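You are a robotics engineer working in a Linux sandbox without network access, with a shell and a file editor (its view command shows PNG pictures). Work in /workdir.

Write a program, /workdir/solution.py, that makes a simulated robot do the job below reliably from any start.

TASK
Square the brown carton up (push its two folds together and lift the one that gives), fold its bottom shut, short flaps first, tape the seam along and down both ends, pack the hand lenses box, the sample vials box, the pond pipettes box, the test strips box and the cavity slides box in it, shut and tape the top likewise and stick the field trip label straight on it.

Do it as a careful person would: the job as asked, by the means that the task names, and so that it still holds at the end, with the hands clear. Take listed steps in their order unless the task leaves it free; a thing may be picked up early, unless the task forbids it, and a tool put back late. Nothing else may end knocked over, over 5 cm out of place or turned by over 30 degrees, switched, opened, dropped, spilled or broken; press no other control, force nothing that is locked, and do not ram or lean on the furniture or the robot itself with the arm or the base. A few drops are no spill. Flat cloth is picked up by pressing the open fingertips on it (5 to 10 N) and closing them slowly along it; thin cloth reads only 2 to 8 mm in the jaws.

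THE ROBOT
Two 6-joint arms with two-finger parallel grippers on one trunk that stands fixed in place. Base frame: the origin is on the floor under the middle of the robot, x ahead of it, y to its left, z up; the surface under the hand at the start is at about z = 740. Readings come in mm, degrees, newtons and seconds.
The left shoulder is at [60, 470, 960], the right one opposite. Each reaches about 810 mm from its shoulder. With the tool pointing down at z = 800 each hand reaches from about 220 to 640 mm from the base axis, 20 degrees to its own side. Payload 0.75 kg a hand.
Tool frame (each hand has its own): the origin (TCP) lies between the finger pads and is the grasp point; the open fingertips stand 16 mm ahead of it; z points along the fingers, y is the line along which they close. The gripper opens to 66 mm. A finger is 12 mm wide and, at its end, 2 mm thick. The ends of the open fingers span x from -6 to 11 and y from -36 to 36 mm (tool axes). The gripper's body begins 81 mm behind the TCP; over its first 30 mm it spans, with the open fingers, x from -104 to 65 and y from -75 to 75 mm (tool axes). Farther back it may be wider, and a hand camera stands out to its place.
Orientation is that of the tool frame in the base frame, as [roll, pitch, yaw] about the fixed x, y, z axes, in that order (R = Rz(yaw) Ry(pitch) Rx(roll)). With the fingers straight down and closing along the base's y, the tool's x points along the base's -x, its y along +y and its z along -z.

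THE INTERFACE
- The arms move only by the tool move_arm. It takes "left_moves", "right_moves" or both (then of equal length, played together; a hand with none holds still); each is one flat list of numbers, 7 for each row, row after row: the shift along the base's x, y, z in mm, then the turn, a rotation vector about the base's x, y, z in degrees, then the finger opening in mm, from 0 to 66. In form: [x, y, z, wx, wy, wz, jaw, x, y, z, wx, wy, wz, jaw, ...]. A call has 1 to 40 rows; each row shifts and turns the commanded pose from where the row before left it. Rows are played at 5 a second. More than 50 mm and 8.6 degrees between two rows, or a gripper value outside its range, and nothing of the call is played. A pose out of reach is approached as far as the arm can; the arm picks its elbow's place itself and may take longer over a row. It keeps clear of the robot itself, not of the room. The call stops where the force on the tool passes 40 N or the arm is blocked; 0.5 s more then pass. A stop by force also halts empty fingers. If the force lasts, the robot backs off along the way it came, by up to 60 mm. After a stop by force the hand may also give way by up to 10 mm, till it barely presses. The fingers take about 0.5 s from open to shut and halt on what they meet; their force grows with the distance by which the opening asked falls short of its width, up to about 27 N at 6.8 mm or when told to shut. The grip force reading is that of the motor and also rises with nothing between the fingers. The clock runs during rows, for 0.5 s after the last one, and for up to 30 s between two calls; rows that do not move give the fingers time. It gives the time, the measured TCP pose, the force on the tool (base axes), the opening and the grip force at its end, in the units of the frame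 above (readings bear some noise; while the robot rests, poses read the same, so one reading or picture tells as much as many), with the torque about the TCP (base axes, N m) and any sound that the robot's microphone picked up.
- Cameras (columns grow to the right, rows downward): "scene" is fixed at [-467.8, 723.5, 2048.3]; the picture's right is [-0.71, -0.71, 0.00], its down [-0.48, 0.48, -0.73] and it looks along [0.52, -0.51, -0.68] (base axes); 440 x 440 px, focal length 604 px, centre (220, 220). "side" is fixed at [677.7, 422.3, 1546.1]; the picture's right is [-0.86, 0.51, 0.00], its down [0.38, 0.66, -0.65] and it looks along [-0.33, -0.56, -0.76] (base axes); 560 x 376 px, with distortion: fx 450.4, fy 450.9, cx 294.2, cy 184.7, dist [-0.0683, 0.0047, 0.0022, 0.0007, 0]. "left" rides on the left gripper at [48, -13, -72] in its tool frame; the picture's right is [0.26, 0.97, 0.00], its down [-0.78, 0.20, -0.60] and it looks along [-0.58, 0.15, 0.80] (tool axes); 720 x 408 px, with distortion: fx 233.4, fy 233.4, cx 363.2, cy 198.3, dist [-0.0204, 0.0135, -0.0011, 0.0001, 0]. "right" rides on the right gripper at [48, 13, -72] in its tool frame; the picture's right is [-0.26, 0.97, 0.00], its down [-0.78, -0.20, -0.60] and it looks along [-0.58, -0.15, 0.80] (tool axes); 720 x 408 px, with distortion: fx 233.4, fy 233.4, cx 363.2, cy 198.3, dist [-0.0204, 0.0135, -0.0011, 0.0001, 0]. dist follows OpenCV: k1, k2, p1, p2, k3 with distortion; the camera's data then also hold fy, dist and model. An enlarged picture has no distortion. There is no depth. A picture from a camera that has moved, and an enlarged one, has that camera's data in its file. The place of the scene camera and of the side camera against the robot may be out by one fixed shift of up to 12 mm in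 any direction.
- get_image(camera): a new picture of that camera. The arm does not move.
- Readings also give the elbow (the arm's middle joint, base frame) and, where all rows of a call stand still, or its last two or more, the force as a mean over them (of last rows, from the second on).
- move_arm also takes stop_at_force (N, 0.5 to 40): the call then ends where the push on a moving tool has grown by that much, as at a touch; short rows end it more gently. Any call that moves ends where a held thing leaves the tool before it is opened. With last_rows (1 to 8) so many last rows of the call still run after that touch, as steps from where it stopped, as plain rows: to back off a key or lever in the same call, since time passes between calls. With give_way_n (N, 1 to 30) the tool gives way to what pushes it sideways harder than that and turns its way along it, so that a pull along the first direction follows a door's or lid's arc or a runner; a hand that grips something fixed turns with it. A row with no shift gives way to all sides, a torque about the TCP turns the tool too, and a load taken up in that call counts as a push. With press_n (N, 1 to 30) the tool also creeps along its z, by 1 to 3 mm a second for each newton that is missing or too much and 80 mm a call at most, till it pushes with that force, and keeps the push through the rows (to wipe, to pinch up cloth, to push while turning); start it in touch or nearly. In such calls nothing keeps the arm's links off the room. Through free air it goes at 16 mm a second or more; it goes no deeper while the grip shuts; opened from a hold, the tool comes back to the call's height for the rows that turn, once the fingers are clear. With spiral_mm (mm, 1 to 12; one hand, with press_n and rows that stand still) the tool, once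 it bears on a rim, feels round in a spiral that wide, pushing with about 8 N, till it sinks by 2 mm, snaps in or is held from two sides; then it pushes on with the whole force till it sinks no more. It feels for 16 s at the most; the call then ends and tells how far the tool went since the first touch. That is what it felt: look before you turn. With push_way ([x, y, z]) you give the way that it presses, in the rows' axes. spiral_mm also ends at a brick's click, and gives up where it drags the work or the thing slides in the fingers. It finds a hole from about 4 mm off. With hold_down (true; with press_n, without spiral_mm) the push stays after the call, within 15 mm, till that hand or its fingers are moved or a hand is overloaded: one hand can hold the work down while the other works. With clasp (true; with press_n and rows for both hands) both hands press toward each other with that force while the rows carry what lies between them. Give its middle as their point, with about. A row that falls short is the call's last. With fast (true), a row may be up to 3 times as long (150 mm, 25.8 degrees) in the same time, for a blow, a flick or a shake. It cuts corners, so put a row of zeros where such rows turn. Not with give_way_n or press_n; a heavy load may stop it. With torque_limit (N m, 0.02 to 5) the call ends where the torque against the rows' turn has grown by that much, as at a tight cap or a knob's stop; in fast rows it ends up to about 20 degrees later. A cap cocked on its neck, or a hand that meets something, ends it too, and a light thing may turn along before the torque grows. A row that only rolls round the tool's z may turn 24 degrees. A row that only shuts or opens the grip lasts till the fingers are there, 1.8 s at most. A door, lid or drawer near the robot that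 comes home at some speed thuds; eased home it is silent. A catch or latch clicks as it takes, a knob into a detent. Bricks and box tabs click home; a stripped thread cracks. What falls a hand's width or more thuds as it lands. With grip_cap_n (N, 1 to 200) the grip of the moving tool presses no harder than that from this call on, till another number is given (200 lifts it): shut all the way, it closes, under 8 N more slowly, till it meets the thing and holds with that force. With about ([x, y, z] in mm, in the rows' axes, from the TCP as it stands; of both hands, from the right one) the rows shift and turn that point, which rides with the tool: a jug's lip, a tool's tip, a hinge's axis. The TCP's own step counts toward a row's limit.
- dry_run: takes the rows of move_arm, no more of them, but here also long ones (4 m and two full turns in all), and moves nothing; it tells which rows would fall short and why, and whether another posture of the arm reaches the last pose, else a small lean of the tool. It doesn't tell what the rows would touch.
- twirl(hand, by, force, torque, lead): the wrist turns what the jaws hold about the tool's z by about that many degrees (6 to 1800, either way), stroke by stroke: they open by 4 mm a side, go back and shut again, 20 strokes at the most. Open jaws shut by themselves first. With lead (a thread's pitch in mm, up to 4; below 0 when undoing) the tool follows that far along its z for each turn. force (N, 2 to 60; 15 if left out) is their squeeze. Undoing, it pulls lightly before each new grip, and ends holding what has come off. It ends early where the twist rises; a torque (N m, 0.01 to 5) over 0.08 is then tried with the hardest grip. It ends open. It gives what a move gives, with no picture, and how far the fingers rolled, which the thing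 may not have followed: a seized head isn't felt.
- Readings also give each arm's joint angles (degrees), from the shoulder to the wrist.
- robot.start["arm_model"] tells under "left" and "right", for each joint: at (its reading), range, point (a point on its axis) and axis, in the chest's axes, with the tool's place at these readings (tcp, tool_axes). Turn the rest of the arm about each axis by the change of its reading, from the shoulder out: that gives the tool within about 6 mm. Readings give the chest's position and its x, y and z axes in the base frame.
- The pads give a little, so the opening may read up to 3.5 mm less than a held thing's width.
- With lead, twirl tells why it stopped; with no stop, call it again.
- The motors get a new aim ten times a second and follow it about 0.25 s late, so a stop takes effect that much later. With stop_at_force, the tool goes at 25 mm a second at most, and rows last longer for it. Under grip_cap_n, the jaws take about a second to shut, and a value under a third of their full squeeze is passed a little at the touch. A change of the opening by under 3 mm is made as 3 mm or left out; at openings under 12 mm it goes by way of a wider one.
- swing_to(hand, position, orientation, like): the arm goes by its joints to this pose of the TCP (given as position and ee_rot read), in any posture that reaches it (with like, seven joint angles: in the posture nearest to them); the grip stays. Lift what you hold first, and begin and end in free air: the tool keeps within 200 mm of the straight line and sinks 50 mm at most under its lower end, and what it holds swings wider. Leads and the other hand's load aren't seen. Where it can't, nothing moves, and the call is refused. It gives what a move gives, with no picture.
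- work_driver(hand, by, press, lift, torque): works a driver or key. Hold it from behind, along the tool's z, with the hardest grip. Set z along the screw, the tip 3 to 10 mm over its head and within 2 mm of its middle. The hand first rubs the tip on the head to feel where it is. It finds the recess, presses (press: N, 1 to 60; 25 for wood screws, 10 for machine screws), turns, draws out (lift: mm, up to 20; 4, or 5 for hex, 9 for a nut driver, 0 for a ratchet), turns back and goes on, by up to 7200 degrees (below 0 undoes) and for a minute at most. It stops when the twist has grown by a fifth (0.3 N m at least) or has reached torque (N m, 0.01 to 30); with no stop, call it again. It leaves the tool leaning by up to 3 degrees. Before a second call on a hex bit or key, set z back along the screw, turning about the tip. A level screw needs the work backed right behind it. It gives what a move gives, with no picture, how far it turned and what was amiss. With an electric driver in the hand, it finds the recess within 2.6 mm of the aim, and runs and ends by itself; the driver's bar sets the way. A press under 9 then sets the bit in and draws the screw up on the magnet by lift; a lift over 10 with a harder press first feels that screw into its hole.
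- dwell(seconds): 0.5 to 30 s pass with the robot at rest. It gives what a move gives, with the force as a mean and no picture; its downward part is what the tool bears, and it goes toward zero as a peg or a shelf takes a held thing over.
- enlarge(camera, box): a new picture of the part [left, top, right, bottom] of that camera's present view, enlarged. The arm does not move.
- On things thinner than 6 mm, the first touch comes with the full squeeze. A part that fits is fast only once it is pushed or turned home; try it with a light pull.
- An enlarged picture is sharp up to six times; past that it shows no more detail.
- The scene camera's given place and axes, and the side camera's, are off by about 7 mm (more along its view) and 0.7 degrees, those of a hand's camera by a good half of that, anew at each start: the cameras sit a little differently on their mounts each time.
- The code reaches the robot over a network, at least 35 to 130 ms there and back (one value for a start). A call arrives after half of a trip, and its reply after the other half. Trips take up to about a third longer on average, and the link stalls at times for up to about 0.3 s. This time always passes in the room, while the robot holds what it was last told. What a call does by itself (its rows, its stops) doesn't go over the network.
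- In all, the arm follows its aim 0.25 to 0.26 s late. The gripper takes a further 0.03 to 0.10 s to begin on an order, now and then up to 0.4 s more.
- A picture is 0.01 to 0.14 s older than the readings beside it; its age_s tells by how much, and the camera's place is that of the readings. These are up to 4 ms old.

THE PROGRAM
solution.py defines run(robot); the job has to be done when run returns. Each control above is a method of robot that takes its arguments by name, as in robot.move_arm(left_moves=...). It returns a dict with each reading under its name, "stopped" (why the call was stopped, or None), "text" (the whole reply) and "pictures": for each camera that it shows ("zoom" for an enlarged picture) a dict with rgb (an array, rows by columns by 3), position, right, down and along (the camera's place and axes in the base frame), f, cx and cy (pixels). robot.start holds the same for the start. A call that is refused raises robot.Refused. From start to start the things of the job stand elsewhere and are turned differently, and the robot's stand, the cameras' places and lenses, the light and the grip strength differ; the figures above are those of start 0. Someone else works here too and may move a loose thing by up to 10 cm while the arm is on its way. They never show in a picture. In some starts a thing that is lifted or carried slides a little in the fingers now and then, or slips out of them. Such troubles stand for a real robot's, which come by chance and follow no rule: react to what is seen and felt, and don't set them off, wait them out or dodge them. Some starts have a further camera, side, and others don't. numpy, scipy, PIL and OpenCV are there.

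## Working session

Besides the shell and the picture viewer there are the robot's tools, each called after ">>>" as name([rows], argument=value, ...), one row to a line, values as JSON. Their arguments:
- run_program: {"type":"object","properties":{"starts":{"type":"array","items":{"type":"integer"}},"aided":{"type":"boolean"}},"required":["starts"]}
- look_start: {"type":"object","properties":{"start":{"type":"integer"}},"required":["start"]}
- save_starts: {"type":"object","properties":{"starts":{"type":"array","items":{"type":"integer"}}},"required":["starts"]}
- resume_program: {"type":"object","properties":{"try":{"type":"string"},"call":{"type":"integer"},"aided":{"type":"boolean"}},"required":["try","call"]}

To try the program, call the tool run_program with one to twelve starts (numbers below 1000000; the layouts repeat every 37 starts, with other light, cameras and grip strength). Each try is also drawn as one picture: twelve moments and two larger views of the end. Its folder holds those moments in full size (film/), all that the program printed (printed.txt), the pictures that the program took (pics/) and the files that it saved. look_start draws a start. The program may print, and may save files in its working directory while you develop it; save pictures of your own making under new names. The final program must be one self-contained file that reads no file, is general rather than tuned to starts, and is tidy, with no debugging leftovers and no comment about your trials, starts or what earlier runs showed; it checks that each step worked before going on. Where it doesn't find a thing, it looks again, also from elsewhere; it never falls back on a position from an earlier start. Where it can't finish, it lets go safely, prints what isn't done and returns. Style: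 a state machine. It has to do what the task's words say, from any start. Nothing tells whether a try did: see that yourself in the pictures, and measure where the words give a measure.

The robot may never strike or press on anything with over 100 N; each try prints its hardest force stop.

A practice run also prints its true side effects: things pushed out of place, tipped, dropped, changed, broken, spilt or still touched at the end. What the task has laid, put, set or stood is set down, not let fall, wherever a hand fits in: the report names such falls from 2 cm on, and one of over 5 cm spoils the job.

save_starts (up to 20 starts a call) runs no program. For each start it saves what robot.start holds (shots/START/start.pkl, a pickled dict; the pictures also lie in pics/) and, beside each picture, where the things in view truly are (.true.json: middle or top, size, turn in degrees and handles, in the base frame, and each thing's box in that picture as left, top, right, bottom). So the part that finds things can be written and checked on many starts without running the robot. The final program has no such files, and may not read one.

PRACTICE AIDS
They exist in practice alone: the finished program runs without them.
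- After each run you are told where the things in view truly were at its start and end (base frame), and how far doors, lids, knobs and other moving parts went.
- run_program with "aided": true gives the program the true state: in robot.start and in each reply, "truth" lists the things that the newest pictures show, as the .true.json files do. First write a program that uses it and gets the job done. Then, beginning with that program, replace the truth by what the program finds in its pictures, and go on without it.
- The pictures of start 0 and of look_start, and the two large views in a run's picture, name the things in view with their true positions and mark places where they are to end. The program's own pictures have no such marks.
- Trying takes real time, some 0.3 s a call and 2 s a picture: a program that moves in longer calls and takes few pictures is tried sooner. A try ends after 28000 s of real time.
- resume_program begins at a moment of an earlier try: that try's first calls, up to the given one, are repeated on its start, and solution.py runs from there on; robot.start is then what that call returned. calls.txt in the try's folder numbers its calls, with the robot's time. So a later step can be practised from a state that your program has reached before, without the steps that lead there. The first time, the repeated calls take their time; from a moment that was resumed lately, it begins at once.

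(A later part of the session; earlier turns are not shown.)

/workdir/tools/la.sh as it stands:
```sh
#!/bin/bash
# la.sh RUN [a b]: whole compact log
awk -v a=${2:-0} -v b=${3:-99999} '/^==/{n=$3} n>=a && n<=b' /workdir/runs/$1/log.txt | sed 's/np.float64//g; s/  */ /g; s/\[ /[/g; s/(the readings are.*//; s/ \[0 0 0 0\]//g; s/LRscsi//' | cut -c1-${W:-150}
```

```bash
cd /workdir && grep == runs/149_start3709/log.txt; grep == runs/149_start3730/log.txt;  grep == runs/149_start3724/log.txt; paste <(sed -n 115,165p runs/147_start3709/calls.txt) <(sed -n 115,165p runs/149_start3709/calls.txt) <(sed -n 115,165p runs/148_start3730/calls.txt) <(sed -n 115,165p runs/149_start3730/calls.txt)
```

```text
== survey 0 t0
== clear_site 38 t0
== drag_carton 95 t136
== open_carton 121 t0
== stand_bottom_up 145 t0
== survey 0 t0
== clear_site 38 t0
== drag_carton 98 t140
== open_carton 120 t0
== stand_bottom_up 144 t0
== survey 0 t0
== clear_site 38 t0
== drag_carton 95 t135
== open_carton 108 t0
== stand_bottom_up 132 t0
115 160.3 s move_arm	115 156.1 s move_arm	115 159.8 s move_arm	115 158.1 s move_arm
116 161.8 s move_arm	116 158.5 s move_arm	116 159.9 s get_image	116 159.8 s move_arm
117 161.8 s enlarge	117 159.9 s move_arm	117 160.1 s enlarge	117 161.2 s move_arm
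118 162.0 s get_image	118 160.0 s enlarge	118 160.2 s enlarge	118 161.3 s get_image
119 162.3 s enlarge	119 160.1 s get_image	119 162.9 s move_arm	119 161.4 s enlarge
120 162.4 s enlarge	120 160.2 s enlarge	120 166.3 s move_arm	120 161.5 s enlarge
121 165.7 s move_arm	121 160.4 s enlarge	121 166.4 s get_image	121 164.3 s move_arm
122 169.2 s move_arm	122 163.7 s move_arm	122 166.6 s get_image	122 167.8 s move_arm
123 169.2 s get_image	123 167.1 s move_arm	123 166.7 s enlarge	123 167.9 s get_image
124 169.4 s get_image	124 167.2 s get_image	124 166.8 s enlarge	124 168.0 s get_image
125 169.5 s enlarge	125 167.3 s get_image	125 168.3 s move_arm	125 168.1 s enlarge
126 169.6 s enlarge	126 167.4 s enlarge	126 170.1 s move_arm	126 168.2 s enlarge
127 171.1 s move_arm	127 167.5 s enlarge	127 172.2 s move_arm	127 170.0 s move_arm
128 172.9 s move_arm	128 169.1 s move_arm	128 173.1 s move_arm	128 171.9 s move_arm
129 175.1 s move_arm	129 170.9 s move_arm	129 174.0 s move_arm	129 173.9 s move_arm
130 175.9 s move_arm	130 173.1 s move_arm	130 176.1 s move_arm	130 174.7 s move_arm
131 176.7 s move_arm	131 173.9 s move_arm	131 177.9 s move_arm	131 175.6 s move_arm
132 178.7 s move_arm	132 174.8 s move_arm	132 180.8 s move_arm	132 177.8 s move_arm
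133 180.5 s move_arm	133 177.0 s move_arm	133 181.7 s swing_to	133 179.2 s move_arm
134 183.4 s move_arm	134 178.5 s move_arm	134 183.5 s move_arm	134 181.6 s move_arm
135 184.3 s swing_to	135 180.9 s move_arm	135 187.1 s move_arm	135 183.7 s move_arm
136 186.1 s move_arm	136 182.9 s move_arm	136 188.0 s swing_to	136 186.7 s move_arm
137 189.5 s move_arm	137 185.9 s move_arm	137 188.8 s swing_to	137 187.7 s move_arm
138 190.3 s swing_to	138 186.9 s move_arm	138 188.9 s enlarge	138 189.9 s move_arm
139 191.1 s swing_to	139 189.1 s move_arm	139 189.0 s enlarge	139 192.6 s move_arm
140 191.2 s enlarge	140 191.9 s move_arm	140 193.0 s move_arm	140 196.2 s move_arm
141 191.3 s enlarge	141 195.5 s move_arm	141 195.2 s move_arm	141 196.3 s get_image
142 191.4 s enlarge	142 195.6 s get_image	142 195.3 s get_image	142 196.4 s get_image
143 195.4 s move_arm	143 195.8 s get_image	143 195.4 s get_image	143 196.6 s enlarge
144 197.6 s move_arm	144 195.9 s enlarge	144 195.5 s enlarge	144 196.7 s enlarge
145 197.7 s get_image	145 196.0 s enlarge	145 195.6 s enlarge	
146 197.9 s get_image		146 199.7 s move_arm	
147 198.0 s enlarge		147 202.2 s move_arm	
148 198.1 s enlarge		148 202.3 s enlarge	
149 202.2 s move_arm		149 202.4 s enlarge	
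150 204.5 s move_arm		150 202.5 s enlarge	
151 204.6 s enlarge		151 202.9 s enlarge	
152 204.7 s enlarge		152 203.0 s enlarge	
153 204.8 s enlarge		153 203.1 s enlarge	
154 205.2 s enlarge		154 203.5 s enlarge	
155 205.3 s enlarge		155 203.7 s enlarge	
156 205.4 s enlarge		156 203.8 s enlarge	
157 205.8 s enlarge		157 204.1 s enlarge	
158 205.9 s enlarge		158 204.2 s enlarge	
159 206.0 s enlarge		159 204.3 s enlarge	
160 206.4 s enlarge		160 204.8 s enlarge	
161 206.6 s enlarge		161 204.9 s enlarge	
162 206.7 s enlarge		162 207.1 s move_arm	
163 207.0 s enlarge		163 207.2 s get_image	
164 207.1 s enlarge		164 207.3 s enlarge	
165 210.3 s move_arm		165 207.4 s enlarge	
```

```bash
cd /workdir && W=200 tools/la.sh 149_start3709 120 146 | head -80; cat src/rig.py | sed -n 1,260p
```

```text
== open_carton 121 t0
122 t164 r p[327.6 -364.2 818.6] e[1.5 0.4 0.2] F[8. -1. -4.] w65.9 
123 t167 l p[333.6 7.3 796.1] e[-0.5 2.1 -3.4] F[-5. 7. 4.] w0.0 
 C #127  308 0.93 d0.8 ly [350.8 -192.1 -91.3 2. ] | err [1.7 1.9 -0.1 0. ] 
128 t169 l p[335.1 9.1 759. ] e[-0.2 2.4 -3.5] F[-4. 4. 4.] w0.0 r p[324. -363.5 778.7] e[-3. -0.4 -2.8] F[-1. -1. 4.] w65.9 
129 t171 l p[337.4 8.8 755.1] e[5. -1.8 8.6] F[-6. 11. 19.] w0.0 r p[325.3 -364.2 776.1] e[0.2 -0.6 4.7] F[-11. -6. 34.] w64.0 
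130 t173 l p[335. -0. 757.2] e[-0.1 1.2 0.6] F[-7. 10. 9.] w0.0 r p[325.6 -353.7 782.9] e[-1.5 1.4 -1.6] F[-2. -0. 4.] w65.9 
131 t174 l p[335.8 -1.2 756.9] e[0.7 0.1 0.3] F[-6. 10. 10.] w0.0 r p[325.5 -354.2 783. ] e[-1.6 0.9 -1.6] F[-5. 1. 1.] w65.9 
132 t175 l p[335.9 -1.8 757. ] e[0.8 -0.5 0.4] F[-6. 9. 8.] w0.0 r p[326.1 -356.1 783.6] e[-1. -1. -0.9] F[-2. 1. -0.] w65.9 
133 t177 l p[335.3 -7.9 757.1] e[8.8 8.9 -3.6] F[-6. 13. 7.] w0.0 r p[326.8 -347.5 783.2] e[1.7 -5.7 -2.1] F[-3. -6. -2.] w65.9 
134 t178 r p[328.4 -346.6 803.5] e[4.1 -8.1 -1.4] F[0. -8. -6.] w65.9 
 span 347.94 347.71135 t181 l p[333.6 -10.1 757.2] e[27.6 24.9 -13.1] F[1. 17. -4.] w0.0 r p[327.7 -345. 814.1] e[8.5 -19.5 -1.8] F[-1. -16. -4.] w65.9 
136 t183 r p[327.2 -329.6 852.9] e[8.6 -17.2 0.7] F[-1. -15. 1.] w65.9 
 12.23 2.09 7.12
137 t186 l p[333.6 -8.7 756.8] e[15.6 15.4 -8. ] F[1. 7. -1.] w0.0 r p[324.4 -223. 919.3] e[4.3 -11.1 -2.9] F[-9. -13. 8.] w65.9 
138 t187 r p[325. -222.6 918.9] e[4.4 -6.2 6.2] F[-10. -12. 20.] w65.4 
139 t189 l p[340.2 111.7 884.2] e[2.5 -1. -2.5] F[7. -6. -4.] w0.0 
140 t192 r p[331.5 -116.6 879.1] e[0.5 2.8 6.7] F[-8. -9. 16.] w65.3 
141 t196 r p[328.2 -264.3 986. ] e[-1. -0.8 -1.4] F[-0. 1. -6.] w65.9 
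 C #145  404 0.83 d0.7 ly [349.3 -135.4 -93.4 77.1] | err [-0.4 -0.4 0.6 1.2] 
== stand_bottom_up 145 t0


HANDS = ("left", "right")
OPEN, SHUT = 66.0, 0.0
TIP = 16.0
TABLE = 740.0
LONGEST_ROW = 47.0, 8.2
FRICTION = vec(0.14, 0.75, 0.35, 0.22, 0.2, 0.17)


class Trouble(Exception):
    """A step has not worked."""


class Arm:
    """One arm: what its motors read, and where it truly is once its offsets are known."""

    def __init__(self, hand, reply):
        self.hand = hand
        self.offsets = np.zeros(6)
        self.mount = np.eye(4)
        self.jaw = OPEN
        self.update(reply)
        self.restart()

    def update(self, reply):
        turn = Rotation.from_euler("xyz", reply[self.hand + "_ee_rot"], degrees=True).as_matrix()
        self.read = pose(turn, reply[self.hand + "_position"])
        rough = np.delete(np.array(reply[self.hand + "_joint angles"], float), 2)
        fine = nearest_posture(self.hand, self.read, rough)
        self.read_joints = fine if fine is not None and np.abs(fine - rough).max() < 0.3 else rough
        self.force = np.array(reply[self.hand + "_force"], float)  # dev
        self.width = reply[self.hand + "_grip_width"]
        self.squeeze = reply[self.hand + "_gripper_force"]  # dev

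    def restart(self):
        """Takes the place where the arm stands as its command."""
        self.lead = np.zeros(6)
        self.aim = self.read_joints.copy()
        self.sent = self.aim - sag(self.hand, self.aim)
        self.told = forward(self.hand, self.sent)[0]

    def command(self, q):
        """The joint angles to command for these true ones."""
        return q - self.offsets - sag(self.hand, q)

    def row_to(self, q):
        """The row that takes the command to these joint angles, rounded as the robot rounds it."""
        T = forward(self.hand, q)[0]
        shift, turn = (T - self.told)[:3, 3].round(1), rotvec(T[:3, :3] @ self.told[:3, :3].T).round(2)
        self.sent, self.told = q, pose(from_rotvec(turn) @ self.told[:3, :3], self.told[:3, 3] + shift)
        return [*shift.tolist(), *turn.tolist(), self.jaw]

    @property
    def joints(self):
        return self.read_joints + self.offsets

    @property
    def pose(self):
        return forward(self.hand, self.joints)[0]

    @property
    def goal_joints(self):
        return self.aim + self.offsets

    @property
    def goal(self):
        return forward(self.hand, self.goal_joints)[0]


class Rig:
    """The robot, moved in true poses."""

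    def __init__(self, robot):
        self.robot = robot
        self.arms = {hand: Arm(hand, robot.start) for hand in HANDS}
        self.left, self.right = self.arms["left"], self.arms["right"]
        self.sounds, self.adrift = [], set()

    def call(self, name, **arguments):
        try:
            reply = getattr(self.robot, name)(**arguments)
        except self.robot.Refused as refusal:
            raise Trouble(f"a call was refused: {refusal}") from None
        if "left_position" in reply:
            for arm in self.arms.values():
                arm.update(reply)
        self.sounds += re.findall("[a-z]+", str(reply.get("heard", "")))
        return reply

    def play(self, tracks, **options):
        """Plays lists of joint angles, as the motors count them; it bears with rows that fall a little short."""
        arms, rows = [self.arms[hand] for hand in tracks], []
        last = np.array([arm.sent for arm in arms])
        for ends in map(np.array, zip(*tracks.values())):
            gaps = [gap(forward(hand, a)[0], forward(hand, b)[0]) for hand, a, b in zip(tracks, last, ends)]
            rows += list(np.linspace(last, ends, 2 + int(np.max(np.array(gaps) / LONGEST_ROW)))[1:])
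            last = ends
        moves = {arm.hand + "_moves": [arm.row_to(row[k]) for row in rows] for k, arm in enumerate(arms)}
        played, lacking = 0, 0.0
        while played < len(rows):
            reply = self.call("move_arm", **{key: sum(part[played:played + 40], []) for key, part in moves.items()}, **options)
            why = next((str(value) for key, value in reply.items() if "out of reach" in key), "")
            short = re.search(r"row (\d+).*short by ([\d.]+) mm and ([\d.]+) degrees", why)
            if why or reply["stopped"]:
                lacking += max(float(short[2]), 2 * float(short[3]), 1.0) if short and not reply["stopped"] else np.inf
                self.adrift.update(tracks)
            if lacking > 8:
                for arm in arms:
                    arm.restart()
                raise Trouble(f"a move fell short: {reply['stopped'] or why}")
            played += int(short[1]) if short else 40

    def drive(self, tracks, hold=0, **options):
        """Plays lists of true joint angles, each joint commanded ahead by what its friction costs."""
        sent = {}
        for hand, track in tracks.items():
            arm, rows = self.arms[hand], []
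            last = arm.goal_joints
            for q in track + [track[-1]] * hold:
                arm.lead = np.clip(arm.lead + 2 * (q - last), -FRICTION, FRICTION)
                arm.aim, last = q - arm.offsets, q
                rows.append(arm.command(q) + arm.lead)
            sent[hand] = rows
        self.play(sent, **options)

    def renew(self, hand):
        """Gives a hand in free air its command anew, since a move that falls short leaves that known only roughly."""
        arm = self.arms[hand]
        self.adrift.discard(hand)
        angles = Rotation.from_matrix(arm.told[:3, :3]).as_euler("xyz", degrees=True)
        self.call("swing_to", hand=hand, position=arm.told[:3, 3].tolist(), orientation=angles.tolist(),
                  like=np.insert(arm.sent, 2, 0).tolist())

    def move(self, left=None, right=None, step=30.0, turn=6.0, jaw=None, hold=0, **options):
        """Straight moves through a pose or a list of poses for each hand, in steps of so many mm and degrees a row."""
        paths = {hand: [p] if isinstance(p, np.ndarray) else list(p)
                 for hand, p in zip(HANDS, (left, right)) if p is not None}
        for hand, opening in (jaw or {}).items():
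            self.arms[hand].jaw = float(opening)
            paths.setdefault(hand, [self.arms[hand].goal])
        tracks = {hand: [self.arms[hand].goal_joints] for hand in paths}
        at = {hand: self.arms[hand].goal for hand in paths}
        for leg in range(max(len(path) for path in paths.values())):
            to = {hand: path[min(leg, len(path) - 1)] for hand, path in paths.items()}
            gaps = np.array([gap(at[hand], to[hand]) for hand in paths]) / (step, turn)
            count = max(1, int(np.ceil(gaps.max() - 1e-6)))
            for hand, track in tracks.items():
                for k in range(1, count + 1):
                    q = nearest_posture(hand, blend(at[hand], to[hand], k / count), track[-1])
                    if q is None or np.any(q < JOINT_LOW - 3) or np.any(q > JOINT_HIGH + 3):
                        raise Trouble(f"the {hand} arm cannot reach {to[hand][:3, 3].round()}")
                    track.append(q)
            at = to
        self.drive({hand: track[1:] for hand, track in tracks.items()}, hold, **options)

    def sweep(self, ways, hold=0):
        """Moves arms by their joints through lists of true postures."""
        tracks = {hand: [self.arms[hand].goal_joints] for hand in ways}
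        for ends in zip(*ways.values()):
            count = 1.0
            for (hand, track), end in zip(tracks.items(), ends):
                poses = [forward(hand, q)[0] for q in np.linspace(track[-1], end, 13)]
                gaps = np.array([gap(A, B) for A, B in zip(poses, poses[1:])]) / (38.0, 6.5)
                count = max(count, 12 * gaps.max(), np.abs(end - track[-1]).max() / 9.0)
            for track, end in zip(tracks.values(), ends):
                track += list(np.linspace(track[-1], end, int(np.ceil(count)) + 1)[1:])
        self.drive({hand: track[1:] for hand, track in tracks.items()}, hold)

    def settle(self, *hands, tries=2, within=1.0):
        """Works off what the hands still lack of their goals."""
        for _ in range(tries):
            tracks = {}
            for hand in hands:
                arm = self.arms[hand]
                distance = gap(arm.pose, arm.goal)[0]
                if distance > 20:
                    arm.restart()
                    raise Trouble(f"something holds the {hand} hand up")
                if distance > within:
                    lack = np.clip(arm.goal_joints - arm.joints, -1.5, 1.5)
                    arm.lead = arm.lead + lack
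                    tracks[hand] = [arm.sent + lack]
            if not tracks:
                return
            self.play(tracks)

    def grip(self, hand, opening, rows=3, **options):
        arm = self.arms[hand]
        arm.jaw = float(opening)
        self.play({hand: [arm.sent] * rows}, **options)
        return arm.width

    def look(self, camera, box=None):
        if box is None:
            picture = self.call("get_image", camera=camera)["pictures"][camera]
        else:
            picture = self.call("enlarge", camera=camera, box=[int(v) for v in box])["pictures"]["zoom"]
        return View(picture, self.arms.get(camera))
```

```bash
cd /workdir && sed -n 100,140p runs/148_start3724/calls.txt | tr '\n' ';'; cat > solution.py <<'EOF'
def run(robot):
    s = robot.start
    print({k: v for k, v in s.items() if k not in ("pictures", "truth", "arm_model", "text")})
    for cam in ("left", "right", "side"):
        r = robot.get_image(camera=cam)
    print([ (t.get("name"), t.get("middle"), t.get("turn")) for t in r.get("truth", []) if "carton" in str(t.get("name"))][:3])
EOF
```

```text
100 141.1 s enlarge;101 142.9 s move_arm;102 145.3 s move_arm;103 147.1 s move_arm;104 148.5 s move_arm;105 148.6 s enlarge;106 148.6 s get_image;107 148.7 s enlarge;108 148.8 s enlarge;109 152.1 s move_arm;110 155.7 s move_arm;111 155.8 s get_image;112 155.9 s get_image;113 156.0 s enlarge;114 156.0 s enlarge;115 157.5 s move_arm;116 159.3 s move_arm;117 161.3 s move_arm;118 162.1 s move_arm;119 162.9 s move_arm;120 165.1 s move_arm;121 166.4 s move_arm;122 168.8 s move_arm;123 171.1 s move_arm;124 174.0 s move_arm;125 174.8 s swing_to;126 177.2 s move_arm;127 180.0 s move_arm;128 183.2 s move_arm;129 184.1 s swing_to;130 184.9 s swing_to;131 185.0 s enlarge;132 185.1 s enlarge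;133 185.1 s enlarge;134 188.6 s move_arm;135 191.2 s move_arm;136 191.3 s get_image;137 191.4 s get_image;138 191.4 s enlarge;139 191.5 s enlarge;140 195.0 s move_arm;
```

>>> resume_program(try="147_start3709", call=134, aided=true)

```text
start 3709: the program ran to its end; ended at 184 s after 3 calls; force stops 1, the hardest at 40 N; side effects: none; picture: runs/150_start3709/film.png
truly, at the start (base frame, mm): brown carton middle [371.0, -153.0, 743.0], turned -73.0 degrees; hand lenses box middle [351.0, 74.0, 756.0], turned -146.0 degrees; brown carton inside top [333.0, -164.0, 815.0], turned -73.0 degrees; sample vials box middle [476.0, 155.0, 757.0], turned -154.0 degrees; pond pipettes box middle [451.0, 321.0, 754.0], turned -28.0 degrees; test strips box middle [287.0, 205.0, 753.0], turned -30.0 degrees; cavity slides box middle [600.0, 100.0, 751.0], turned 0.0 degrees; field trip label middle [548.0, -73.0, 815.0], turned -93.0 degrees; brown carton back wall middle [412.0, -287.0, 752.0], turned to 178.0 degrees (shut 90.0, open 0.0); brown carton back bottom flap middle [334.0, -310.0, 752.0], turned to 0.0 degrees (shut 90.0, open 0.0); brown carton left wall middle [361.0, -119.0, 750.0], turned to 2.0 degrees (shut 90.0, open 0.0); brown carton front bottom flap middle [293.0, -176.0, 743.0], turned to 0.0 degrees (shut 90.0, open 0.0); brown carton left bottom flap middle [287.0, -141.0, 750.0], turned to 0.0 degrees (shut 90.0, open 0.0); brown carton back top flap middle [490.0, -263.0, 752.0], turned to 0.0 degrees (shut 90.0, open 0.0); brown carton front top flap middle [449.0, -129.0, 743.0], turned to 0.0 degrees (shut 90.0, open 0.0); brown carton left top flap middle [435.0, -97.0, 750.0], turned to 0.0 degrees (shut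 90.0, open 0.0)
truly, at the end (base frame, mm): brown carton middle [352.0, -118.0, 743.0], turned -92.0 degrees; hand lenses box middle [353.0, 273.0, 756.0], turned 147.0 degrees; brown carton inside top [313.0, -116.0, 815.0], turned -92.0 degrees; sample vials box middle [475.0, 196.0, 757.0], turned 147.0 degrees; pond pipettes box middle [451.0, 321.0, 754.0], turned -28.0 degrees; test strips box middle [287.0, 205.0, 753.0], turned -30.0 degrees; cavity slides box middle [275.0, 393.0, 751.0], turned 160.0 degrees; field trip label middle [548.0, -73.0, 815.0], turned -93.0 degrees; brown carton left wall middle [354.0, -83.0, 750.0], turned to 2.0 degrees (shut 90.0, open 0.0); brown carton left bottom flap middle [276.0, -80.0, 750.0], turned to 0.0 degrees (shut 90.0, open 0.0); brown carton left top flap middle [431.0, -86.0, 750.0], turned to 0.0 degrees (shut 90.0, open 0.0); brown carton front bottom flap middle [271.0, -114.0, 743.0], turned to 0.0 degrees (shut 90.0, open 0.0); brown carton front top flap middle [433.0, -121.0, 743.0], turned to 0.0 degrees (shut 90.0, open 0.0); brown carton back wall middle [346.0, -258.0, 752.0], turned to 178.0 degrees (shut 90.0, open 0.0); label feeder middle [581.0, -75.0, 777.0], turned -93.0 degrees; brown carton back bottom flap middle [265.0, -254.0, 752.0], turned to 0.0 degrees (shut 90.0, open 0.0)
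truly, parts that move: brown carton back wall turns from 90 (shut) to 0 (open) degrees: 178 at the start, 178 to 178 on the way, 178 at the end; brown carton back bottom flap turns from 90 (shut) to 0 (open) degrees: 0 at the start, 0 to 0 on the way, 0 at the end; brown carton left wall turns from 90 (shut) to 0 (open) degrees: 2 at the start, 2 to 2 on the way, 2 at the end; brown carton front bottom flap turns from 90 (shut) to 0 (open) degrees: 0 at the start, 0 to 0 on the way, 0 at the end; brown carton left bottom flap turns from 90 (shut) to 0 (open) degrees: 0 at the start, 0 to 0 on the way, 0 at the end; brown carton back top flap turns from 90 (shut) to 0 (open) degrees: 0 at the start, 0 to 0 on the way, 0 at the end; brown carton front top flap turns from 90 (shut) to 0 (open) degrees: 0 at the start, 0 to 0 on the way, 0 at the end; brown carton left top flap turns from 90 (shut) to 0 (open) degrees: 0 at the start, 0 to 0 on the way, 0 at the end
{'stopped': None, 'time_s': 183.4, 'left_position': [331.9, 2.3, 752.5], 'left_ee_rot': [-146.6, -1.9, 178.8], 'left_force': [-1.0, 0.1, 0.8], 'left_torque': [-0.04, 0.07, 0.01], 'left_grip_width': 0.0, 'left_gripper_force': 0.1, 'left_joint angles': [52.0, 43.2, 0.0, 93.6, 53.6, 27.4, 6.2], 'left_elbow': [213.0, 274.0, 1138.1], 'right_position': [310.9, -489.5, 1080.8], 'right_ee_rot': [179.5, 15.5, 174.0], 'right_force': [-0.3, 0.8, -5.4], 'right_torque': [0.03, -0.26, 0.02], 'right_grip_width': 65.9, 'right_gripper_force': 0.0, 'right_joint angles': [-4.5, -30.4, 0.0, 115.7, 0.1, 79.2, 1.5], 'right_elbow': [-39.9, -462.1, 1248.9], "right joints allow a turn about the tool's z of": [170.0, -170.0], 'chest position': [-0.1, -0.0, 959.9], 'chest axes': [[1.0, 0.0, 0.0], [0.0, 1.0, 0.0], [0.0, 0.0, 1.0]], 'stops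 so far': '1, the hardest at 40 N'}
[('brown carton', None, None), ('brown carton inside', None, None), ('brown carton left wall', None, None)]
```

>>> resume_program(try="147_start3709", call=132, aided=true)

```text
start 3709: the program ran to its end; ended at 179 s after 3 calls; force stops 1, the hardest at 40 N; side effects: pond box right is still touched; picture: runs/151_start3709/film.png
truly, at the start (base frame, mm): brown carton middle [371.0, -153.0, 743.0], turned -73.0 degrees; hand lenses box middle [351.0, 74.0, 756.0], turned -146.0 degrees; brown carton inside top [333.0, -164.0, 815.0], turned -73.0 degrees; sample vials box middle [476.0, 155.0, 757.0], turned -154.0 degrees; pond pipettes box middle [451.0, 321.0, 754.0], turned -28.0 degrees; test strips box middle [287.0, 205.0, 753.0], turned -30.0 degrees; cavity slides box middle [600.0, 100.0, 751.0], turned 0.0 degrees; field trip label middle [548.0, -73.0, 815.0], turned -93.0 degrees; brown carton back wall middle [412.0, -287.0, 752.0], turned to 178.0 degrees (shut 90.0, open 0.0); brown carton back bottom flap middle [334.0, -310.0, 752.0], turned to 0.0 degrees (shut 90.0, open 0.0); brown carton left wall middle [361.0, -119.0, 750.0], turned to 2.0 degrees (shut 90.0, open 0.0); brown carton front bottom flap middle [293.0, -176.0, 743.0], turned to 0.0 degrees (shut 90.0, open 0.0); brown carton left bottom flap middle [287.0, -141.0, 750.0], turned to 0.0 degrees (shut 90.0, open 0.0); brown carton back top flap middle [490.0, -263.0, 752.0], turned to 0.0 degrees (shut 90.0, open 0.0); brown carton front top flap middle [449.0, -129.0, 743.0], turned to 0.0 degrees (shut 90.0, open 0.0); brown carton left top flap middle [435.0, -97.0, 750.0], turned to 0.0 degrees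 (shut 90.0, open 0.0)
truly, at the end (base frame, mm): brown carton middle [352.0, -118.0, 743.0], turned -92.0 degrees; hand lenses box middle [353.0, 273.0, 756.0], turned 147.0 degrees; brown carton inside top [313.0, -116.0, 815.0], turned -92.0 degrees; sample vials box middle [475.0, 196.0, 757.0], turned 147.0 degrees; pond pipettes box middle [451.0, 321.0, 754.0], turned -28.0 degrees; test strips box middle [287.0, 205.0, 753.0], turned -30.0 degrees; cavity slides box middle [275.0, 393.0, 751.0], turned 160.0 degrees; field trip label middle [548.0, -73.0, 815.0], turned -93.0 degrees; brown carton right wall middle [345.0, -293.0, 746.0], turned to 2.0 degrees (shut 90.0, open 0.0); brown carton right bottom flap middle [268.0, -289.0, 746.0], turned to 0.0 degrees (shut 90.0, open 0.0); brown carton left wall middle [354.0, -83.0, 750.0], turned to 2.0 degrees (shut 90.0, open 0.0); brown carton back wall middle [346.0, -258.0, 752.0], turned to 178.0 degrees (shut 90.0, open 0.0); brown carton left bottom flap middle [276.0, -80.0, 750.0], turned to 0.0 degrees (shut 90.0, open 0.0); brown carton back bottom flap middle [265.0, -254.0, 752.0], turned to 0.0 degrees (shut 90.0, open 0.0); brown carton right top flap middle [422.0, -296.0, 746.0], turned to 0.0 degrees (shut 90.0, open 0.0); brown carton left top flap middle [431.0, -86.0, 750.0], turned to 0.0 degrees (shut 90.0, open 0.0)
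truly, parts that move: brown carton back wall turns from 90 (shut) to 0 (open) degrees: 178 at the start, 178 to 178 on the way, 178 at the end; brown carton back bottom flap turns from 90 (shut) to 0 (open) degrees: 0 at the start, 0 to 0 on the way, 0 at the end; brown carton left wall turns from 90 (shut) to 0 (open) degrees: 2 at the start, 2 to 2 on the way, 2 at the end; brown carton front bottom flap turns from 90 (shut) to 0 (open) degrees: 0 at the start, 0 to 0 on the way, 0 at the end; brown carton left bottom flap turns from 90 (shut) to 0 (open) degrees: 0 at the start, 0 to 0 on the way, 0 at the end; brown carton back top flap turns from 90 (shut) to 0 (open) degrees: 0 at the start, 0 to 0 on the way, 0 at the end; brown carton front top flap turns from 90 (shut) to 0 (open) degrees: 0 at the start, 0 to 0 on the way, 0 at the end; brown carton left top flap turns from 90 (shut) to 0 (open) degrees: 0 at the start, 0 to 0 on the way, 0 at the end
{'stopped': 'stopped in row 8 (left hand): the force on the tool passed its limit at 40 N (the readings are from after the stop); the commanded pose is now the measured one', 'time_s': 178.7, 'left_position': [332.0, 1.9, 752.9], 'left_ee_rot': [-146.5, -1.9, 178.8], 'left_force': [-1.4, 0.5, 1.2], 'left_torque': [-0.03, 0.09, 0.0], 'left_grip_width': 0.0, 'left_gripper_force': 0.1, 'left_joint angles': [52.0, 43.2, 0.0, 93.5, 53.6, 27.4, 6.1], 'left_elbow': [213.0, 274.0, 1138.1], 'right_position': [322.6, -346.8, 780.1], 'right_ee_rot': [146.0, -1.1, 177.1], 'right_force': [-1.0, 1.3, -0.4], 'right_torque': [-0.21, -0.12, -0.17], 'right_grip_width': 65.9, 'right_gripper_force': 0.0, 'right_joint angles': [2.6, 18.6, 0.0, 140.2, 64.5, 38.2, -52.2], 'right_elbow': [212.1, -463.1, 1224.9], "left joints allow a turn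 about the tool's z of": [180.0, -170.0], "right joints allow a turn about the tool's z of": [220.0, -120.0], 'chest position': [-0.1, -0.1, 959.9], 'chest axes': [[1.0, -0.0001, 0.0], [0.0001, 1.0, 0.0001], [0.0, -0.0001, 1.0]], 'stops so far': '1, the hardest at 40 N', 'stopped in row 8 (left hand)': 'the force on the tool passed its limit at 40 N (the readings are from after the stop); the commanded pose is now the measured one'}
[('brown carton', None, None), ('brown carton inside', None, None), ('brown carton right wall', None, None)]
```

```bash
cd /workdir && cat > solution.py <<'EOF'
def run(robot):
    s = robot.start
    print({k: v for k, v in s.items() if k in ("stopped", "time_s", "left_position", "left_ee_rot", "left_force", "right_position", "right_force", "right_grip_width")})
EOF
sed -n 1,400p src/dev.py | head -150
```

```text
import os,pickle,time,json,sys
np.set_printoptions(precision=1,suppress=True,linewidth=220)
LOG=open('log.txt','w',buffering=1); DEV={}
def log(*a,**k): print(*[round(float(x),2) if isinstance(x,(float,np.floating)) else x for x in a],file=LOG,**k)
def things(r):
    t=r['truth']
    if isinstance(t,dict): t=t['things']
    return {x['name'].replace('brown carton ',''):x for x in t}
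class DevRig(Rig):
    quiet=True
    def __init__(s,robot):
        robot.start.setdefault('pictures',{}); super().__init__(robot); s.n=0; s.truth=things(robot.start) if robot.start.get('truth') else {}; s.fresh={}; s.reply={}
    def call(s,name,**k):
        s.n+=1; r=super().call(name,**k); s.reply=r
        if name=='move_arm': s.fresh={}
        if r.get('truth'): s.truth.update(things(r)); s.fresh.update(things(r))
        if name=='move_arm':
            hs=[h for h in HANDS if h+'_moves' in k]
            extra=[f'{a}={v}' for a,v in r.items() if not (a=='heard' and DEV.get('trace')) and not a.startswith(('left_','right_','chest','text','time_s','pictures','stopped','truth')) and 'joints allow' not in a and 'stops so far' not in a]
            if not s.quiet or r['stopped'] or extra: log(s.n,'t%.0f'%r['time_s'],*[f"{h[0]} p{a.pose[:3,3]} e{a.pose[:3,3]-a.goal[:3,3]} F{a.force.round()} w{a.width}" for h in hs for a in [s.arms[h]]],r['stopped'] or '',*extra)
        return r
def flat(v): return {k:x for k,x in v.__dict__.items() if k!='paints'}
def asview(d):
    v=View.__new__(View); v.__dict__.update(cast=np.zeros(2),doubt=.8 if d.get("hand") else 1.5); v.__dict__.update(d); v.paints={}; return v
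def ascarton(d):
    if d is None: return None
    c=Carton.__new__(Carton); c.__dict__.update(d); return c
def true_carton(T,guess):
    from scipy.optimize import least_squares
    fl={e:[T.get(f'{k} {e} flap',{}).get('now',a) for k,a in zip(SIDES,guess.flaps[e])] for e in ('bottom','top')}
    op=[T[k+' wall']['now'] if k!='back' else 180-T[k+' wall']['now'] for k in SIDES[1:] if k+' wall' in T]
    c=guess.but(opening=np.mean(op) if op else guess.opening,**fl)
    def miss(p):
        r=[]
        for k,(W,lo,hi) in c.but(x=p[0],y=p[1],yaw=p[2]).panels().items():
            n='brown carton' if k=='front' else k+' wall' if isinstance(k,str) else f'{k[0]} {k[1]} flap'
            if n in T: r.append(apply(W,(np.array(lo)+hi)/2)-T[n]['centre'])
        return np.ravel(r)
    if len(miss([0,0,0]))<6: return None,0
    f=least_squares(miss,[c.x,c.y,c.yaw]); return c.but(x=f.x[0],y=f.x[1],yaw=f.x[2]),np.abs(f.fun).max()
class DevEyes(Eyes):
    gauge=np.eye(4)
    def look(s,camera,point=None,size=0.):
        v=super().look(camera,point,size)
        if v: v.n=s.rig.n; v.cam=camera; pickle.dump(flat(v),open(f'pics/v{v.n:04d}.pkl','wb'))
        return v
    def T(s):
        G=s.gauge; out={}
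        for k,t in s.rig.fresh.items():
            t=dict(t); out[k]=t
            if 'centre' in t: t['centre']=apply(G,t['centre'])
            if 'yaw' in t: t['yaw']+=yaw_of(G)
            if 'handles' in t: t['handles']=apply(G,t['handles'])
        return out
    def q(s,kind,*a):
        f=s.last; pickle.dump((kind,a,[v.n for v in s.seen],s.T()),open(f'pics/q{s.rig.n:04d}_{len(os.listdir("pics"))}.pkl','wb'))
        return f'#{s.rig.n} '+''.join(v.cam[:2] if not v.hand else v.cam[0].upper() for v in s.seen[-6:])+f' {f.hits} {f.share:.2f} d{f.doubts[:3].max():.1f}'
    def carton(s,guess,**k):
        c=super().carton(guess,**k); tag=s.q('carton',dict(guess.__dict__),k); t,res=true_carton(s.T(),c or guess); F=lambda c:np.round(list(c.upper.values())).astype(int)
        log('   C',tag,*([c.stance[:2],vec(c.x,c.y,c.yaw,c.opening),F(c)] if c else ['NONE']),*(['| err',vec(c.x-t.x,c.y-t.y,c.yaw-t.yaw,c.opening-t.opening),F(t)] if c and t else ['| true',vec(t.x,t.y,t.yaw,t.opening),F(t)] if t else []),'res %.0f'%res if res>5 else '')
        return c
    def lv(s,name,T,tag,per):
        t=s.T().get(name) or (s.rig.truth.get(name) if s.gauge is DevEyes.gauge else None)
        if t and T is not None: s.pairs=getattr(s,'pairs',[])+[(vec(*t['centre']),T[:3,3])]
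        log('   '+name[:12],tag,'NONE' if T is None else vec(*T[:3,3],yaw_of(T)),*(['| err',vec(*(T[:3,3]-t['centre']),wrap(yaw_of(T)-t['yaw'],per)),'tilt %s'%t['tilt'] if t.get('tilt') else ''] if t and T is not None else ['| true',t['centre'],t['yaw'],t.get('tilt')] if t else []))
        return T
    def box(s,name,guess,hiding):
        T=super().box(name,guess,hiding); return s.lv(name+' box',T,s.q('box',name,guess,hiding),180)
    def level_thing(s,kind,guess):
        T=super().level_thing(kind,guess); return s.lv({'gun':'red tape gun','label':'field trip label'}[kind],T,s.q(kind,guess),360)
    def calibrate_fixed(s,parts,points):
        if getattr(s,'pairs',None):
            a,b=(np.array(x)[:,:2] for x in zip(*s.pairs)); A,B=a-a.mean(0),b-b.mean(0); R=rot(Z,np.degrees(np.arctan2((A[:,0]*B[:,1]-A[:,1]*B[:,0]).sum(),(A*B).sum())))
            s.gauge=pose(R,np.append(b.mean(0)-R[:2,:2]@a.mean(0),0)); log('   gauge',yaw_of(s.gauge),apply(s.gauge,(350,-160,0))-(350,-160,0))
        pickle.dump((parts,points),open('pics/parts.pkl','wb')); super().calibrate_fixed(parts,points)
    def true_gun(s):
        t=s.T().get('red tape gun')
        if not t: return None
        I=inverse(s.rig.right.pose); c=apply(I,t['centre']); d=c-apply(I,t['handles'][0])
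        sw=np.degrees(np.arctan2(d[0],d[2])); p=np.degrees(np.arcsin(d[1]/np.linalg.norm(d)))-10.4
        return sw,p,pose(gun_in_hand(sw,p)[:3,:3],c)
    def gun_in_hand(s,guess,unsure=False):
        n=super().gun_in_hand(guess,unsure); tag=s.q('hang',guess,unsure,s.rig.right.pose); t=s.true_gun()
        log('   hang',tag,n,*(['| true',vec(*t[:2]),'roller err',apply(gun_in_hand(*n),GUN_ROLLER)-apply(t[2],GUN_ROLLER)] if t and n is not None else [])); return n
    def box_in_hand(s,hand,name,held):
        H=super().box_in_hand(hand,name,held); tag=s.q('held',hand,name,held,s.rig.arms[hand].pose); t=s.T().get(name+' box'); P=s.rig.arms[hand].pose
        log('   held',tag,'NONE' if H is None else vec(*apply(held@inverse(H),(0,0,0)),*rotvec((held@inverse(H))[:3,:3])),*(['| true',apply(held@inverse(P),t['centre']),t.get('tilt')] if t else [])); return H
    def label_in_hand(s,hand,pinch):
        H=super().label_in_hand(hand,pinch); log('   label held',s.q('lheld',hand,pinch,s.rig.arms[hand].pose),s.last.numbers); return H
    def label_at(s,L):
        T=super().label_at(L); return s.lv('field trip label',T,s.q('lat',L),360)
    def bare_places(s,c):
        s.q('tape',dict(c.__dict__)); return super().bare_places(c)
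def side(job,P,size):
    e=job.eyes; return next(filter(None,(e.look(c,np.array(P,float),size) for c in ('side','scene') if c in e.lenses)),None)
def peek(job,size=400,always=False):
    if (DEV.get('peek') or always) and job.carton:
        side(job,job.carton.pose[:3,3]+30*Z,size); T=job.eyes.T(); ab=lambda k:''.join(w[0].upper() if w!='bottom' else 'b' for w in k.split()[:2]).replace('T','t').replace('W','w')
        log('   PEEK',job.rig.n,' '.join(f"{ab(k)}={v['now']:.0f}" for k,v in sorted(T.items()) if 'now' in v),*[f"{k[:4]}{apply(inverse(job.carton.rim),T[k+' box']['centre'])}t{T[k+' box']['tilt']}" for k in job.packed if k+' box' in T])
def trace_gun(job,stop,B):
    if not DEV.get('trace'): log(*[round(float(x)) for x in stop[:2]])
    if DEV.get('trace'):
        a=job.rig.right; side(job,B[:3,3],700); c,res=true_carton(job.eyes.T(),job.carton); side(job,apply(a.pose,(20,0,140)),330); t=job.eyes.true_gun(); I=inverse(c.rim if c and res<6 else B)
        log(job.rig.n,*[round(float(x)) for x in stop[:4]],'w',a.width,*(['true',vec(*t[:2]),apply(I@a.pose@t[2],GUN_ROLLER)] if t else []),*(['C',vec(*apply(inverse(B),c.rim[:3,3])[:2],c.yaw-yaw_of(B),c.opening),'%.0f'%res] if c else []),*job.rig.sounds[DEV.get('heard',0):]); DEV['heard']=len(job.rig.sounds)
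def peek_box(job,hand,name,pick):
    if DEV.get('box'):
        a=job.rig.arms[hand]; job.eyes.look(hand); side(job,pick[:3,3],120); t=job.eyes.T().get(name+' box',{})
        log('   BOX',job.rig.n,'w',a.width,'e',a.pose[:3,3]-pick[:3,3],'F',a.force,'q',a.joints,*(['in tool',apply(inverse(a.pose),t['centre']),t['yaw'],t['tilt']] if t else []))
def peek_label(job,hand):
    if DEV.get('label',1):
        a=job.rig.arms[hand]; side(job,apply(a.pose,(0,0,40)),230); t=job.eyes.T().get('field trip label',{})
        log('   LABEL',job.rig.n,'w',a.width,'tip',apply(a.pose,FINGERTIP),'e',a.pose[:3,3]-a.goal[:3,3],*([t['centre'],'yaw %.0f'%t['yaw'],'tilt',t['tilt'],t['foot_top_z']] if t else []),*job.rig.sounds); job.rig.sounds.clear()
class Stop(BaseException): pass
def failed(job,state,trouble):
    log('!! TROUBLE',state,job.rig.n,trouble); peek(job,560,True)
    if DEV.get('halt') is not None and sum(job.tries.values())>=DEV['halt']: raise Stop
def mark(job,state):
    g,e=job.rig,job.eyes; log('==',state,g.n,'t%.0f'%g.reply.get('time_s',0))
    if g.n==DEV.get('loaded'): return
    pickle.dump(dict(arms={h:dict(a.__dict__) for h,a in g.arms.items()},n=g.n,truth=g.truth,state=state,job={k:v for k,v in job.__dict__.items() if k not in('rig','eyes','carton')},carton=job.carton and dict(job.carton.__dict__),
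        eyes=dict(casts=e.casts,fixes=e.fixes,gauge=e.gauge),lenses={c:{**flat(v),'rgb':None} for c,v in e.lenses.items()}),open(f'state_{g.n}.pkl','wb'))
    if state==DEV.get('stop'): raise Stop
def start(robot,run=None,n=None,state=None,quiet=True,**dev):
    DEV.update(dev); os.makedirs('pics',exist_ok=True); g=DevRig(robot); g.quiet=quiet; e=DevEyes(g); job=Job(g,e)
    if dev.get('noside'): e.lenses.pop('side',None)
    if run:
        d=pickle.load(open(f'/workdir/runs/{run}/state_{n}.pkl','rb')); g.n=DEV['loaded']=n; g.truth=d['truth']
        for h in HANDS: g.arms[h].__dict__.update(d['arms'][h])
        job.__dict__.update(d['job']); job.tries.clear(); job.carton=ascarton(d['carton']); e.__dict__.update(d['eyes']); e.lenses={c:asview(v) for c,v in d['lenses'].items()}; state=state or d['state']
    return job,state or 'survey'
def play(job,state):
    try: job.run(state)
    except Stop: pass
```

>>> resume_program(try="147_start3709", call=131)

```text
start 3709: the program ran to its end; ended at 177 s after 0 calls; force stops 0; side effects: none; picture: runs/152_start3709/film.png
truly, at the start (base frame, mm): brown carton middle [371.0, -153.0, 743.0], turned -73.0 degrees; hand lenses box middle [351.0, 74.0, 756.0], turned -146.0 degrees; brown carton inside top [333.0, -164.0, 815.0], turned -73.0 degrees; sample vials box middle [476.0, 155.0, 757.0], turned -154.0 degrees; pond pipettes box middle [451.0, 321.0, 754.0], turned -28.0 degrees; test strips box middle [287.0, 205.0, 753.0], turned -30.0 degrees; cavity slides box middle [600.0, 100.0, 751.0], turned 0.0 degrees; field trip label middle [548.0, -73.0, 815.0], turned -93.0 degrees; brown carton back wall middle [412.0, -287.0, 752.0], turned to 178.0 degrees (shut 90.0, open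 0.0); brown carton back bottom flap middle [334.0, -310.0, 752.0], turned to 0.0 degrees (shut 90.0, open 0.0); brown carton left wall middle [361.0, -119.0, 750.0], turned to 2.0 degrees (shut 90.0, open 0.0); brown carton front bottom flap middle [293.0, -176.0, 743.0], turned to 0.0 degrees (shut 90.0, open 0.0); brown carton left bottom flap middle [287.0, -141.0, 750.0], turned to 0.0 degrees (shut 90.0, open 0.0); brown carton back top flap middle [490.0, -263.0, 752.0], turned to 0.0 degrees (shut 90.0, open 0.0); brown carton front top flap middle [449.0, -129.0, 743.0], turned to 0.0 degrees (shut 90.0, open 0.0); brown carton left top flap middle [435.0, -97.0, 750.0], turned to 0.0 degrees (shut 90.0, open 0.0)
truly, at the end (base frame, mm): brown carton middle [350.0, -121.0, 743.0], turned -91.0 degrees; hand lenses box middle [353.0, 273.0, 756.0], turned 147.0 degrees; brown carton inside top [310.0, -120.0, 815.0], turned -91.0 degrees; sample vials box middle [475.0, 196.0, 757.0], turned 147.0 degrees; pond pipettes box middle [451.0, 321.0, 754.0], turned -28.0 degrees; test strips box middle [287.0, 205.0, 753.0], turned -30.0 degrees; cavity slides box middle [275.0, 393.0, 751.0], turned 160.0 degrees; field trip label middle [548.0, -73.0, 815.0], turned -93.0 degrees; brown carton right wall middle [346.0, -296.0, 746.0], turned to 2.0 degrees (shut 90.0, open 0.0); brown carton right bottom flap middle [269.0, -294.0, 746.0], turned to 0.0 degrees (shut 90.0, open 0.0); brown carton left wall middle [351.0, -86.0, 750.0], turned to 2.0 degrees (shut 90.0, open 0.0); brown carton back wall middle [347.0, -261.0, 752.0], turned to 178.0 degrees (shut 90.0, open 0.0); brown carton left bottom flap middle [273.0, -84.0, 750.0], turned to 0.0 degrees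 (shut 90.0, open 0.0); brown carton back bottom flap middle [265.0, -259.0, 752.0], turned to 0.0 degrees (shut 90.0, open 0.0); brown carton right top flap middle [423.0, -298.0, 746.0], turned to 0.0 degrees (shut 90.0, open 0.0); brown carton left top flap middle [428.0, -88.0, 750.0], turned to 0.0 degrees (shut 90.0, open 0.0)
truly, parts that move: brown carton back wall turns from 90 (shut) to 0 (open) degrees: 178 at the start, 178 to 178 on the way, 178 at the end; brown carton back bottom flap turns from 90 (shut) to 0 (open) degrees: 0 at the start, 0 to 0 on the way, 0 at the end; brown carton left wall turns from 90 (shut) to 0 (open) degrees: 2 at the start, 2 to 2 on the way, 2 at the end; brown carton front bottom flap turns from 90 (shut) to 0 (open) degrees: 0 at the start, 0 to 0 on the way, 0 at the end; brown carton left bottom flap turns from 90 (shut) to 0 (open) degrees: 0 at the start, 0 to 0 on the way, 0 at the end; brown carton back top flap turns from 90 (shut) to 0 (open) degrees: 0 at the start, 0 to 0 on the way, 0 at the end; brown carton front top flap turns from 90 (shut) to 0 (open) degrees: 0 at the start, 0 to 0 on the way, 0 at the end; brown carton left top flap turns from 90 (shut) to 0 (open) degrees: 0 at the start, 0 to 0 on the way, 0 at the end
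{'stopped': None, 'time_s': 176.7, 'left_position': [331.8, 3.9, 750.9], 'left_ee_rot': [-146.3, -1.9, 178.9], 'left_force': [-14.1, 24.1, 18.7], 'right_position': [322.0, -356.4, 780.0], 'right_force': [-4.7, 0.6, -0.8], 'right_grip_width': 65.9}
```

>>> resume_program(try="147_start3709", call=128)

```text
start 3709: the program ran to its end; ended at 173 s after 0 calls; force stops 0; side effects: pond mat is still touched; picture: runs/153_start3709/film.png
truly, at the start (base frame, mm): brown carton middle [371.0, -153.0, 743.0], turned -73.0 degrees; hand lenses box middle [351.0, 74.0, 756.0], turned -146.0 degrees; brown carton inside top [333.0, -164.0, 815.0], turned -73.0 degrees; sample vials box middle [476.0, 155.0, 757.0], turned -154.0 degrees; pond pipettes box middle [451.0, 321.0, 754.0], turned -28.0 degrees; test strips box middle [287.0, 205.0, 753.0], turned -30.0 degrees; cavity slides box middle [600.0, 100.0, 751.0], turned 0.0 degrees; field trip label middle [548.0, -73.0, 815.0], turned -93.0 degrees; brown carton back wall middle [412.0, -287.0, 752.0], turned to 178.0 degrees (shut 90.0, open 0.0); brown carton back bottom flap middle [334.0, -310.0, 752.0], turned to 0.0 degrees (shut 90.0, open 0.0); brown carton left wall middle [361.0, -119.0, 750.0], turned to 2.0 degrees (shut 90.0, open 0.0); brown carton front bottom flap middle [293.0, -176.0, 743.0], turned to 0.0 degrees (shut 90.0, open 0.0); brown carton left bottom flap middle [287.0, -141.0, 750.0], turned to 0.0 degrees (shut 90.0, open 0.0); brown carton back top flap middle [490.0, -263.0, 752.0], turned to 0.0 degrees (shut 90.0, open 0.0); brown carton front top flap middle [449.0, -129.0, 743.0], turned to 0.0 degrees (shut 90.0, open 0.0); brown carton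 left top flap middle [435.0, -97.0, 750.0], turned to 0.0 degrees (shut 90.0, open 0.0)
truly, at the end (base frame, mm): brown carton middle [350.0, -121.0, 743.0], turned -91.0 degrees; hand lenses box middle [353.0, 273.0, 756.0], turned 147.0 degrees; brown carton inside top [310.0, -120.0, 815.0], turned -91.0 degrees; sample vials box middle [475.0, 196.0, 757.0], turned 147.0 degrees; pond pipettes box middle [451.0, 321.0, 754.0], turned -28.0 degrees; test strips box middle [287.0, 205.0, 753.0], turned -30.0 degrees; cavity slides box middle [275.0, 393.0, 751.0], turned 160.0 degrees; field trip label middle [548.0, -73.0, 815.0], turned -93.0 degrees; brown carton right wall middle [346.0, -296.0, 746.0], turned to 2.0 degrees (shut 90.0, open 0.0); brown carton right bottom flap middle [269.0, -294.0, 746.0], turned to 0.0 degrees (shut 90.0, open 0.0); brown carton left wall middle [351.0, -86.0, 750.0], turned to 2.0 degrees (shut 90.0, open 0.0); brown carton back wall middle [347.0, -261.0, 752.0], turned to 178.0 degrees (shut 90.0, open 0.0); brown carton left bottom flap middle [273.0, -84.0, 750.0], turned to 0.0 degrees (shut 90.0, open 0.0); brown carton back bottom flap middle [265.0, -259.0, 752.0], turned to 0.0 degrees (shut 90.0, open 0.0); brown carton right top flap middle [423.0, -298.0, 746.0], turned to 0.0 degrees (shut 90.0, open 0.0); brown carton left top flap middle [428.0, -88.0, 750.0], turned to 0.0 degrees (shut 90.0, open 0.0)
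truly, parts that move: brown carton back wall turns from 90 (shut) to 0 (open) degrees: 178 at the start, 178 to 178 on the way, 178 at the end; brown carton back bottom flap turns from 90 (shut) to 0 (open) degrees: 0 at the start, 0 to 0 on the way, 0 at the end; brown carton left wall turns from 90 (shut) to 0 (open) degrees: 2 at the start, 2 to 2 on the way, 2 at the end; brown carton front bottom flap turns from 90 (shut) to 0 (open) degrees: 0 at the start, 0 to 0 on the way, 0 at the end; brown carton left bottom flap turns from 90 (shut) to 0 (open) degrees: 0 at the start, 0 to 0 on the way, 0 at the end; brown carton back top flap turns from 90 (shut) to 0 (open) degrees: 0 at the start, 0 to 0 on the way, 0 at the end; brown carton front top flap turns from 90 (shut) to 0 (open) degrees: 0 at the start, 0 to 0 on the way, 0 at the end; brown carton left top flap turns from 90 (shut) to 0 (open) degrees: 0 at the start, 0 to 0 on the way, 0 at the end
{'stopped': None, 'time_s': 172.9, 'left_position': [331.9, 9.3, 749.7], 'left_ee_rot': [-145.9, -1.5, 178.6], 'left_force': [-4.4, 6.1, 15.8], 'right_position': [319.2, -363.9, 772.7], 'right_force': [-12.4, -5.7, 35.6], 'right_grip_width': 64.0}
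```

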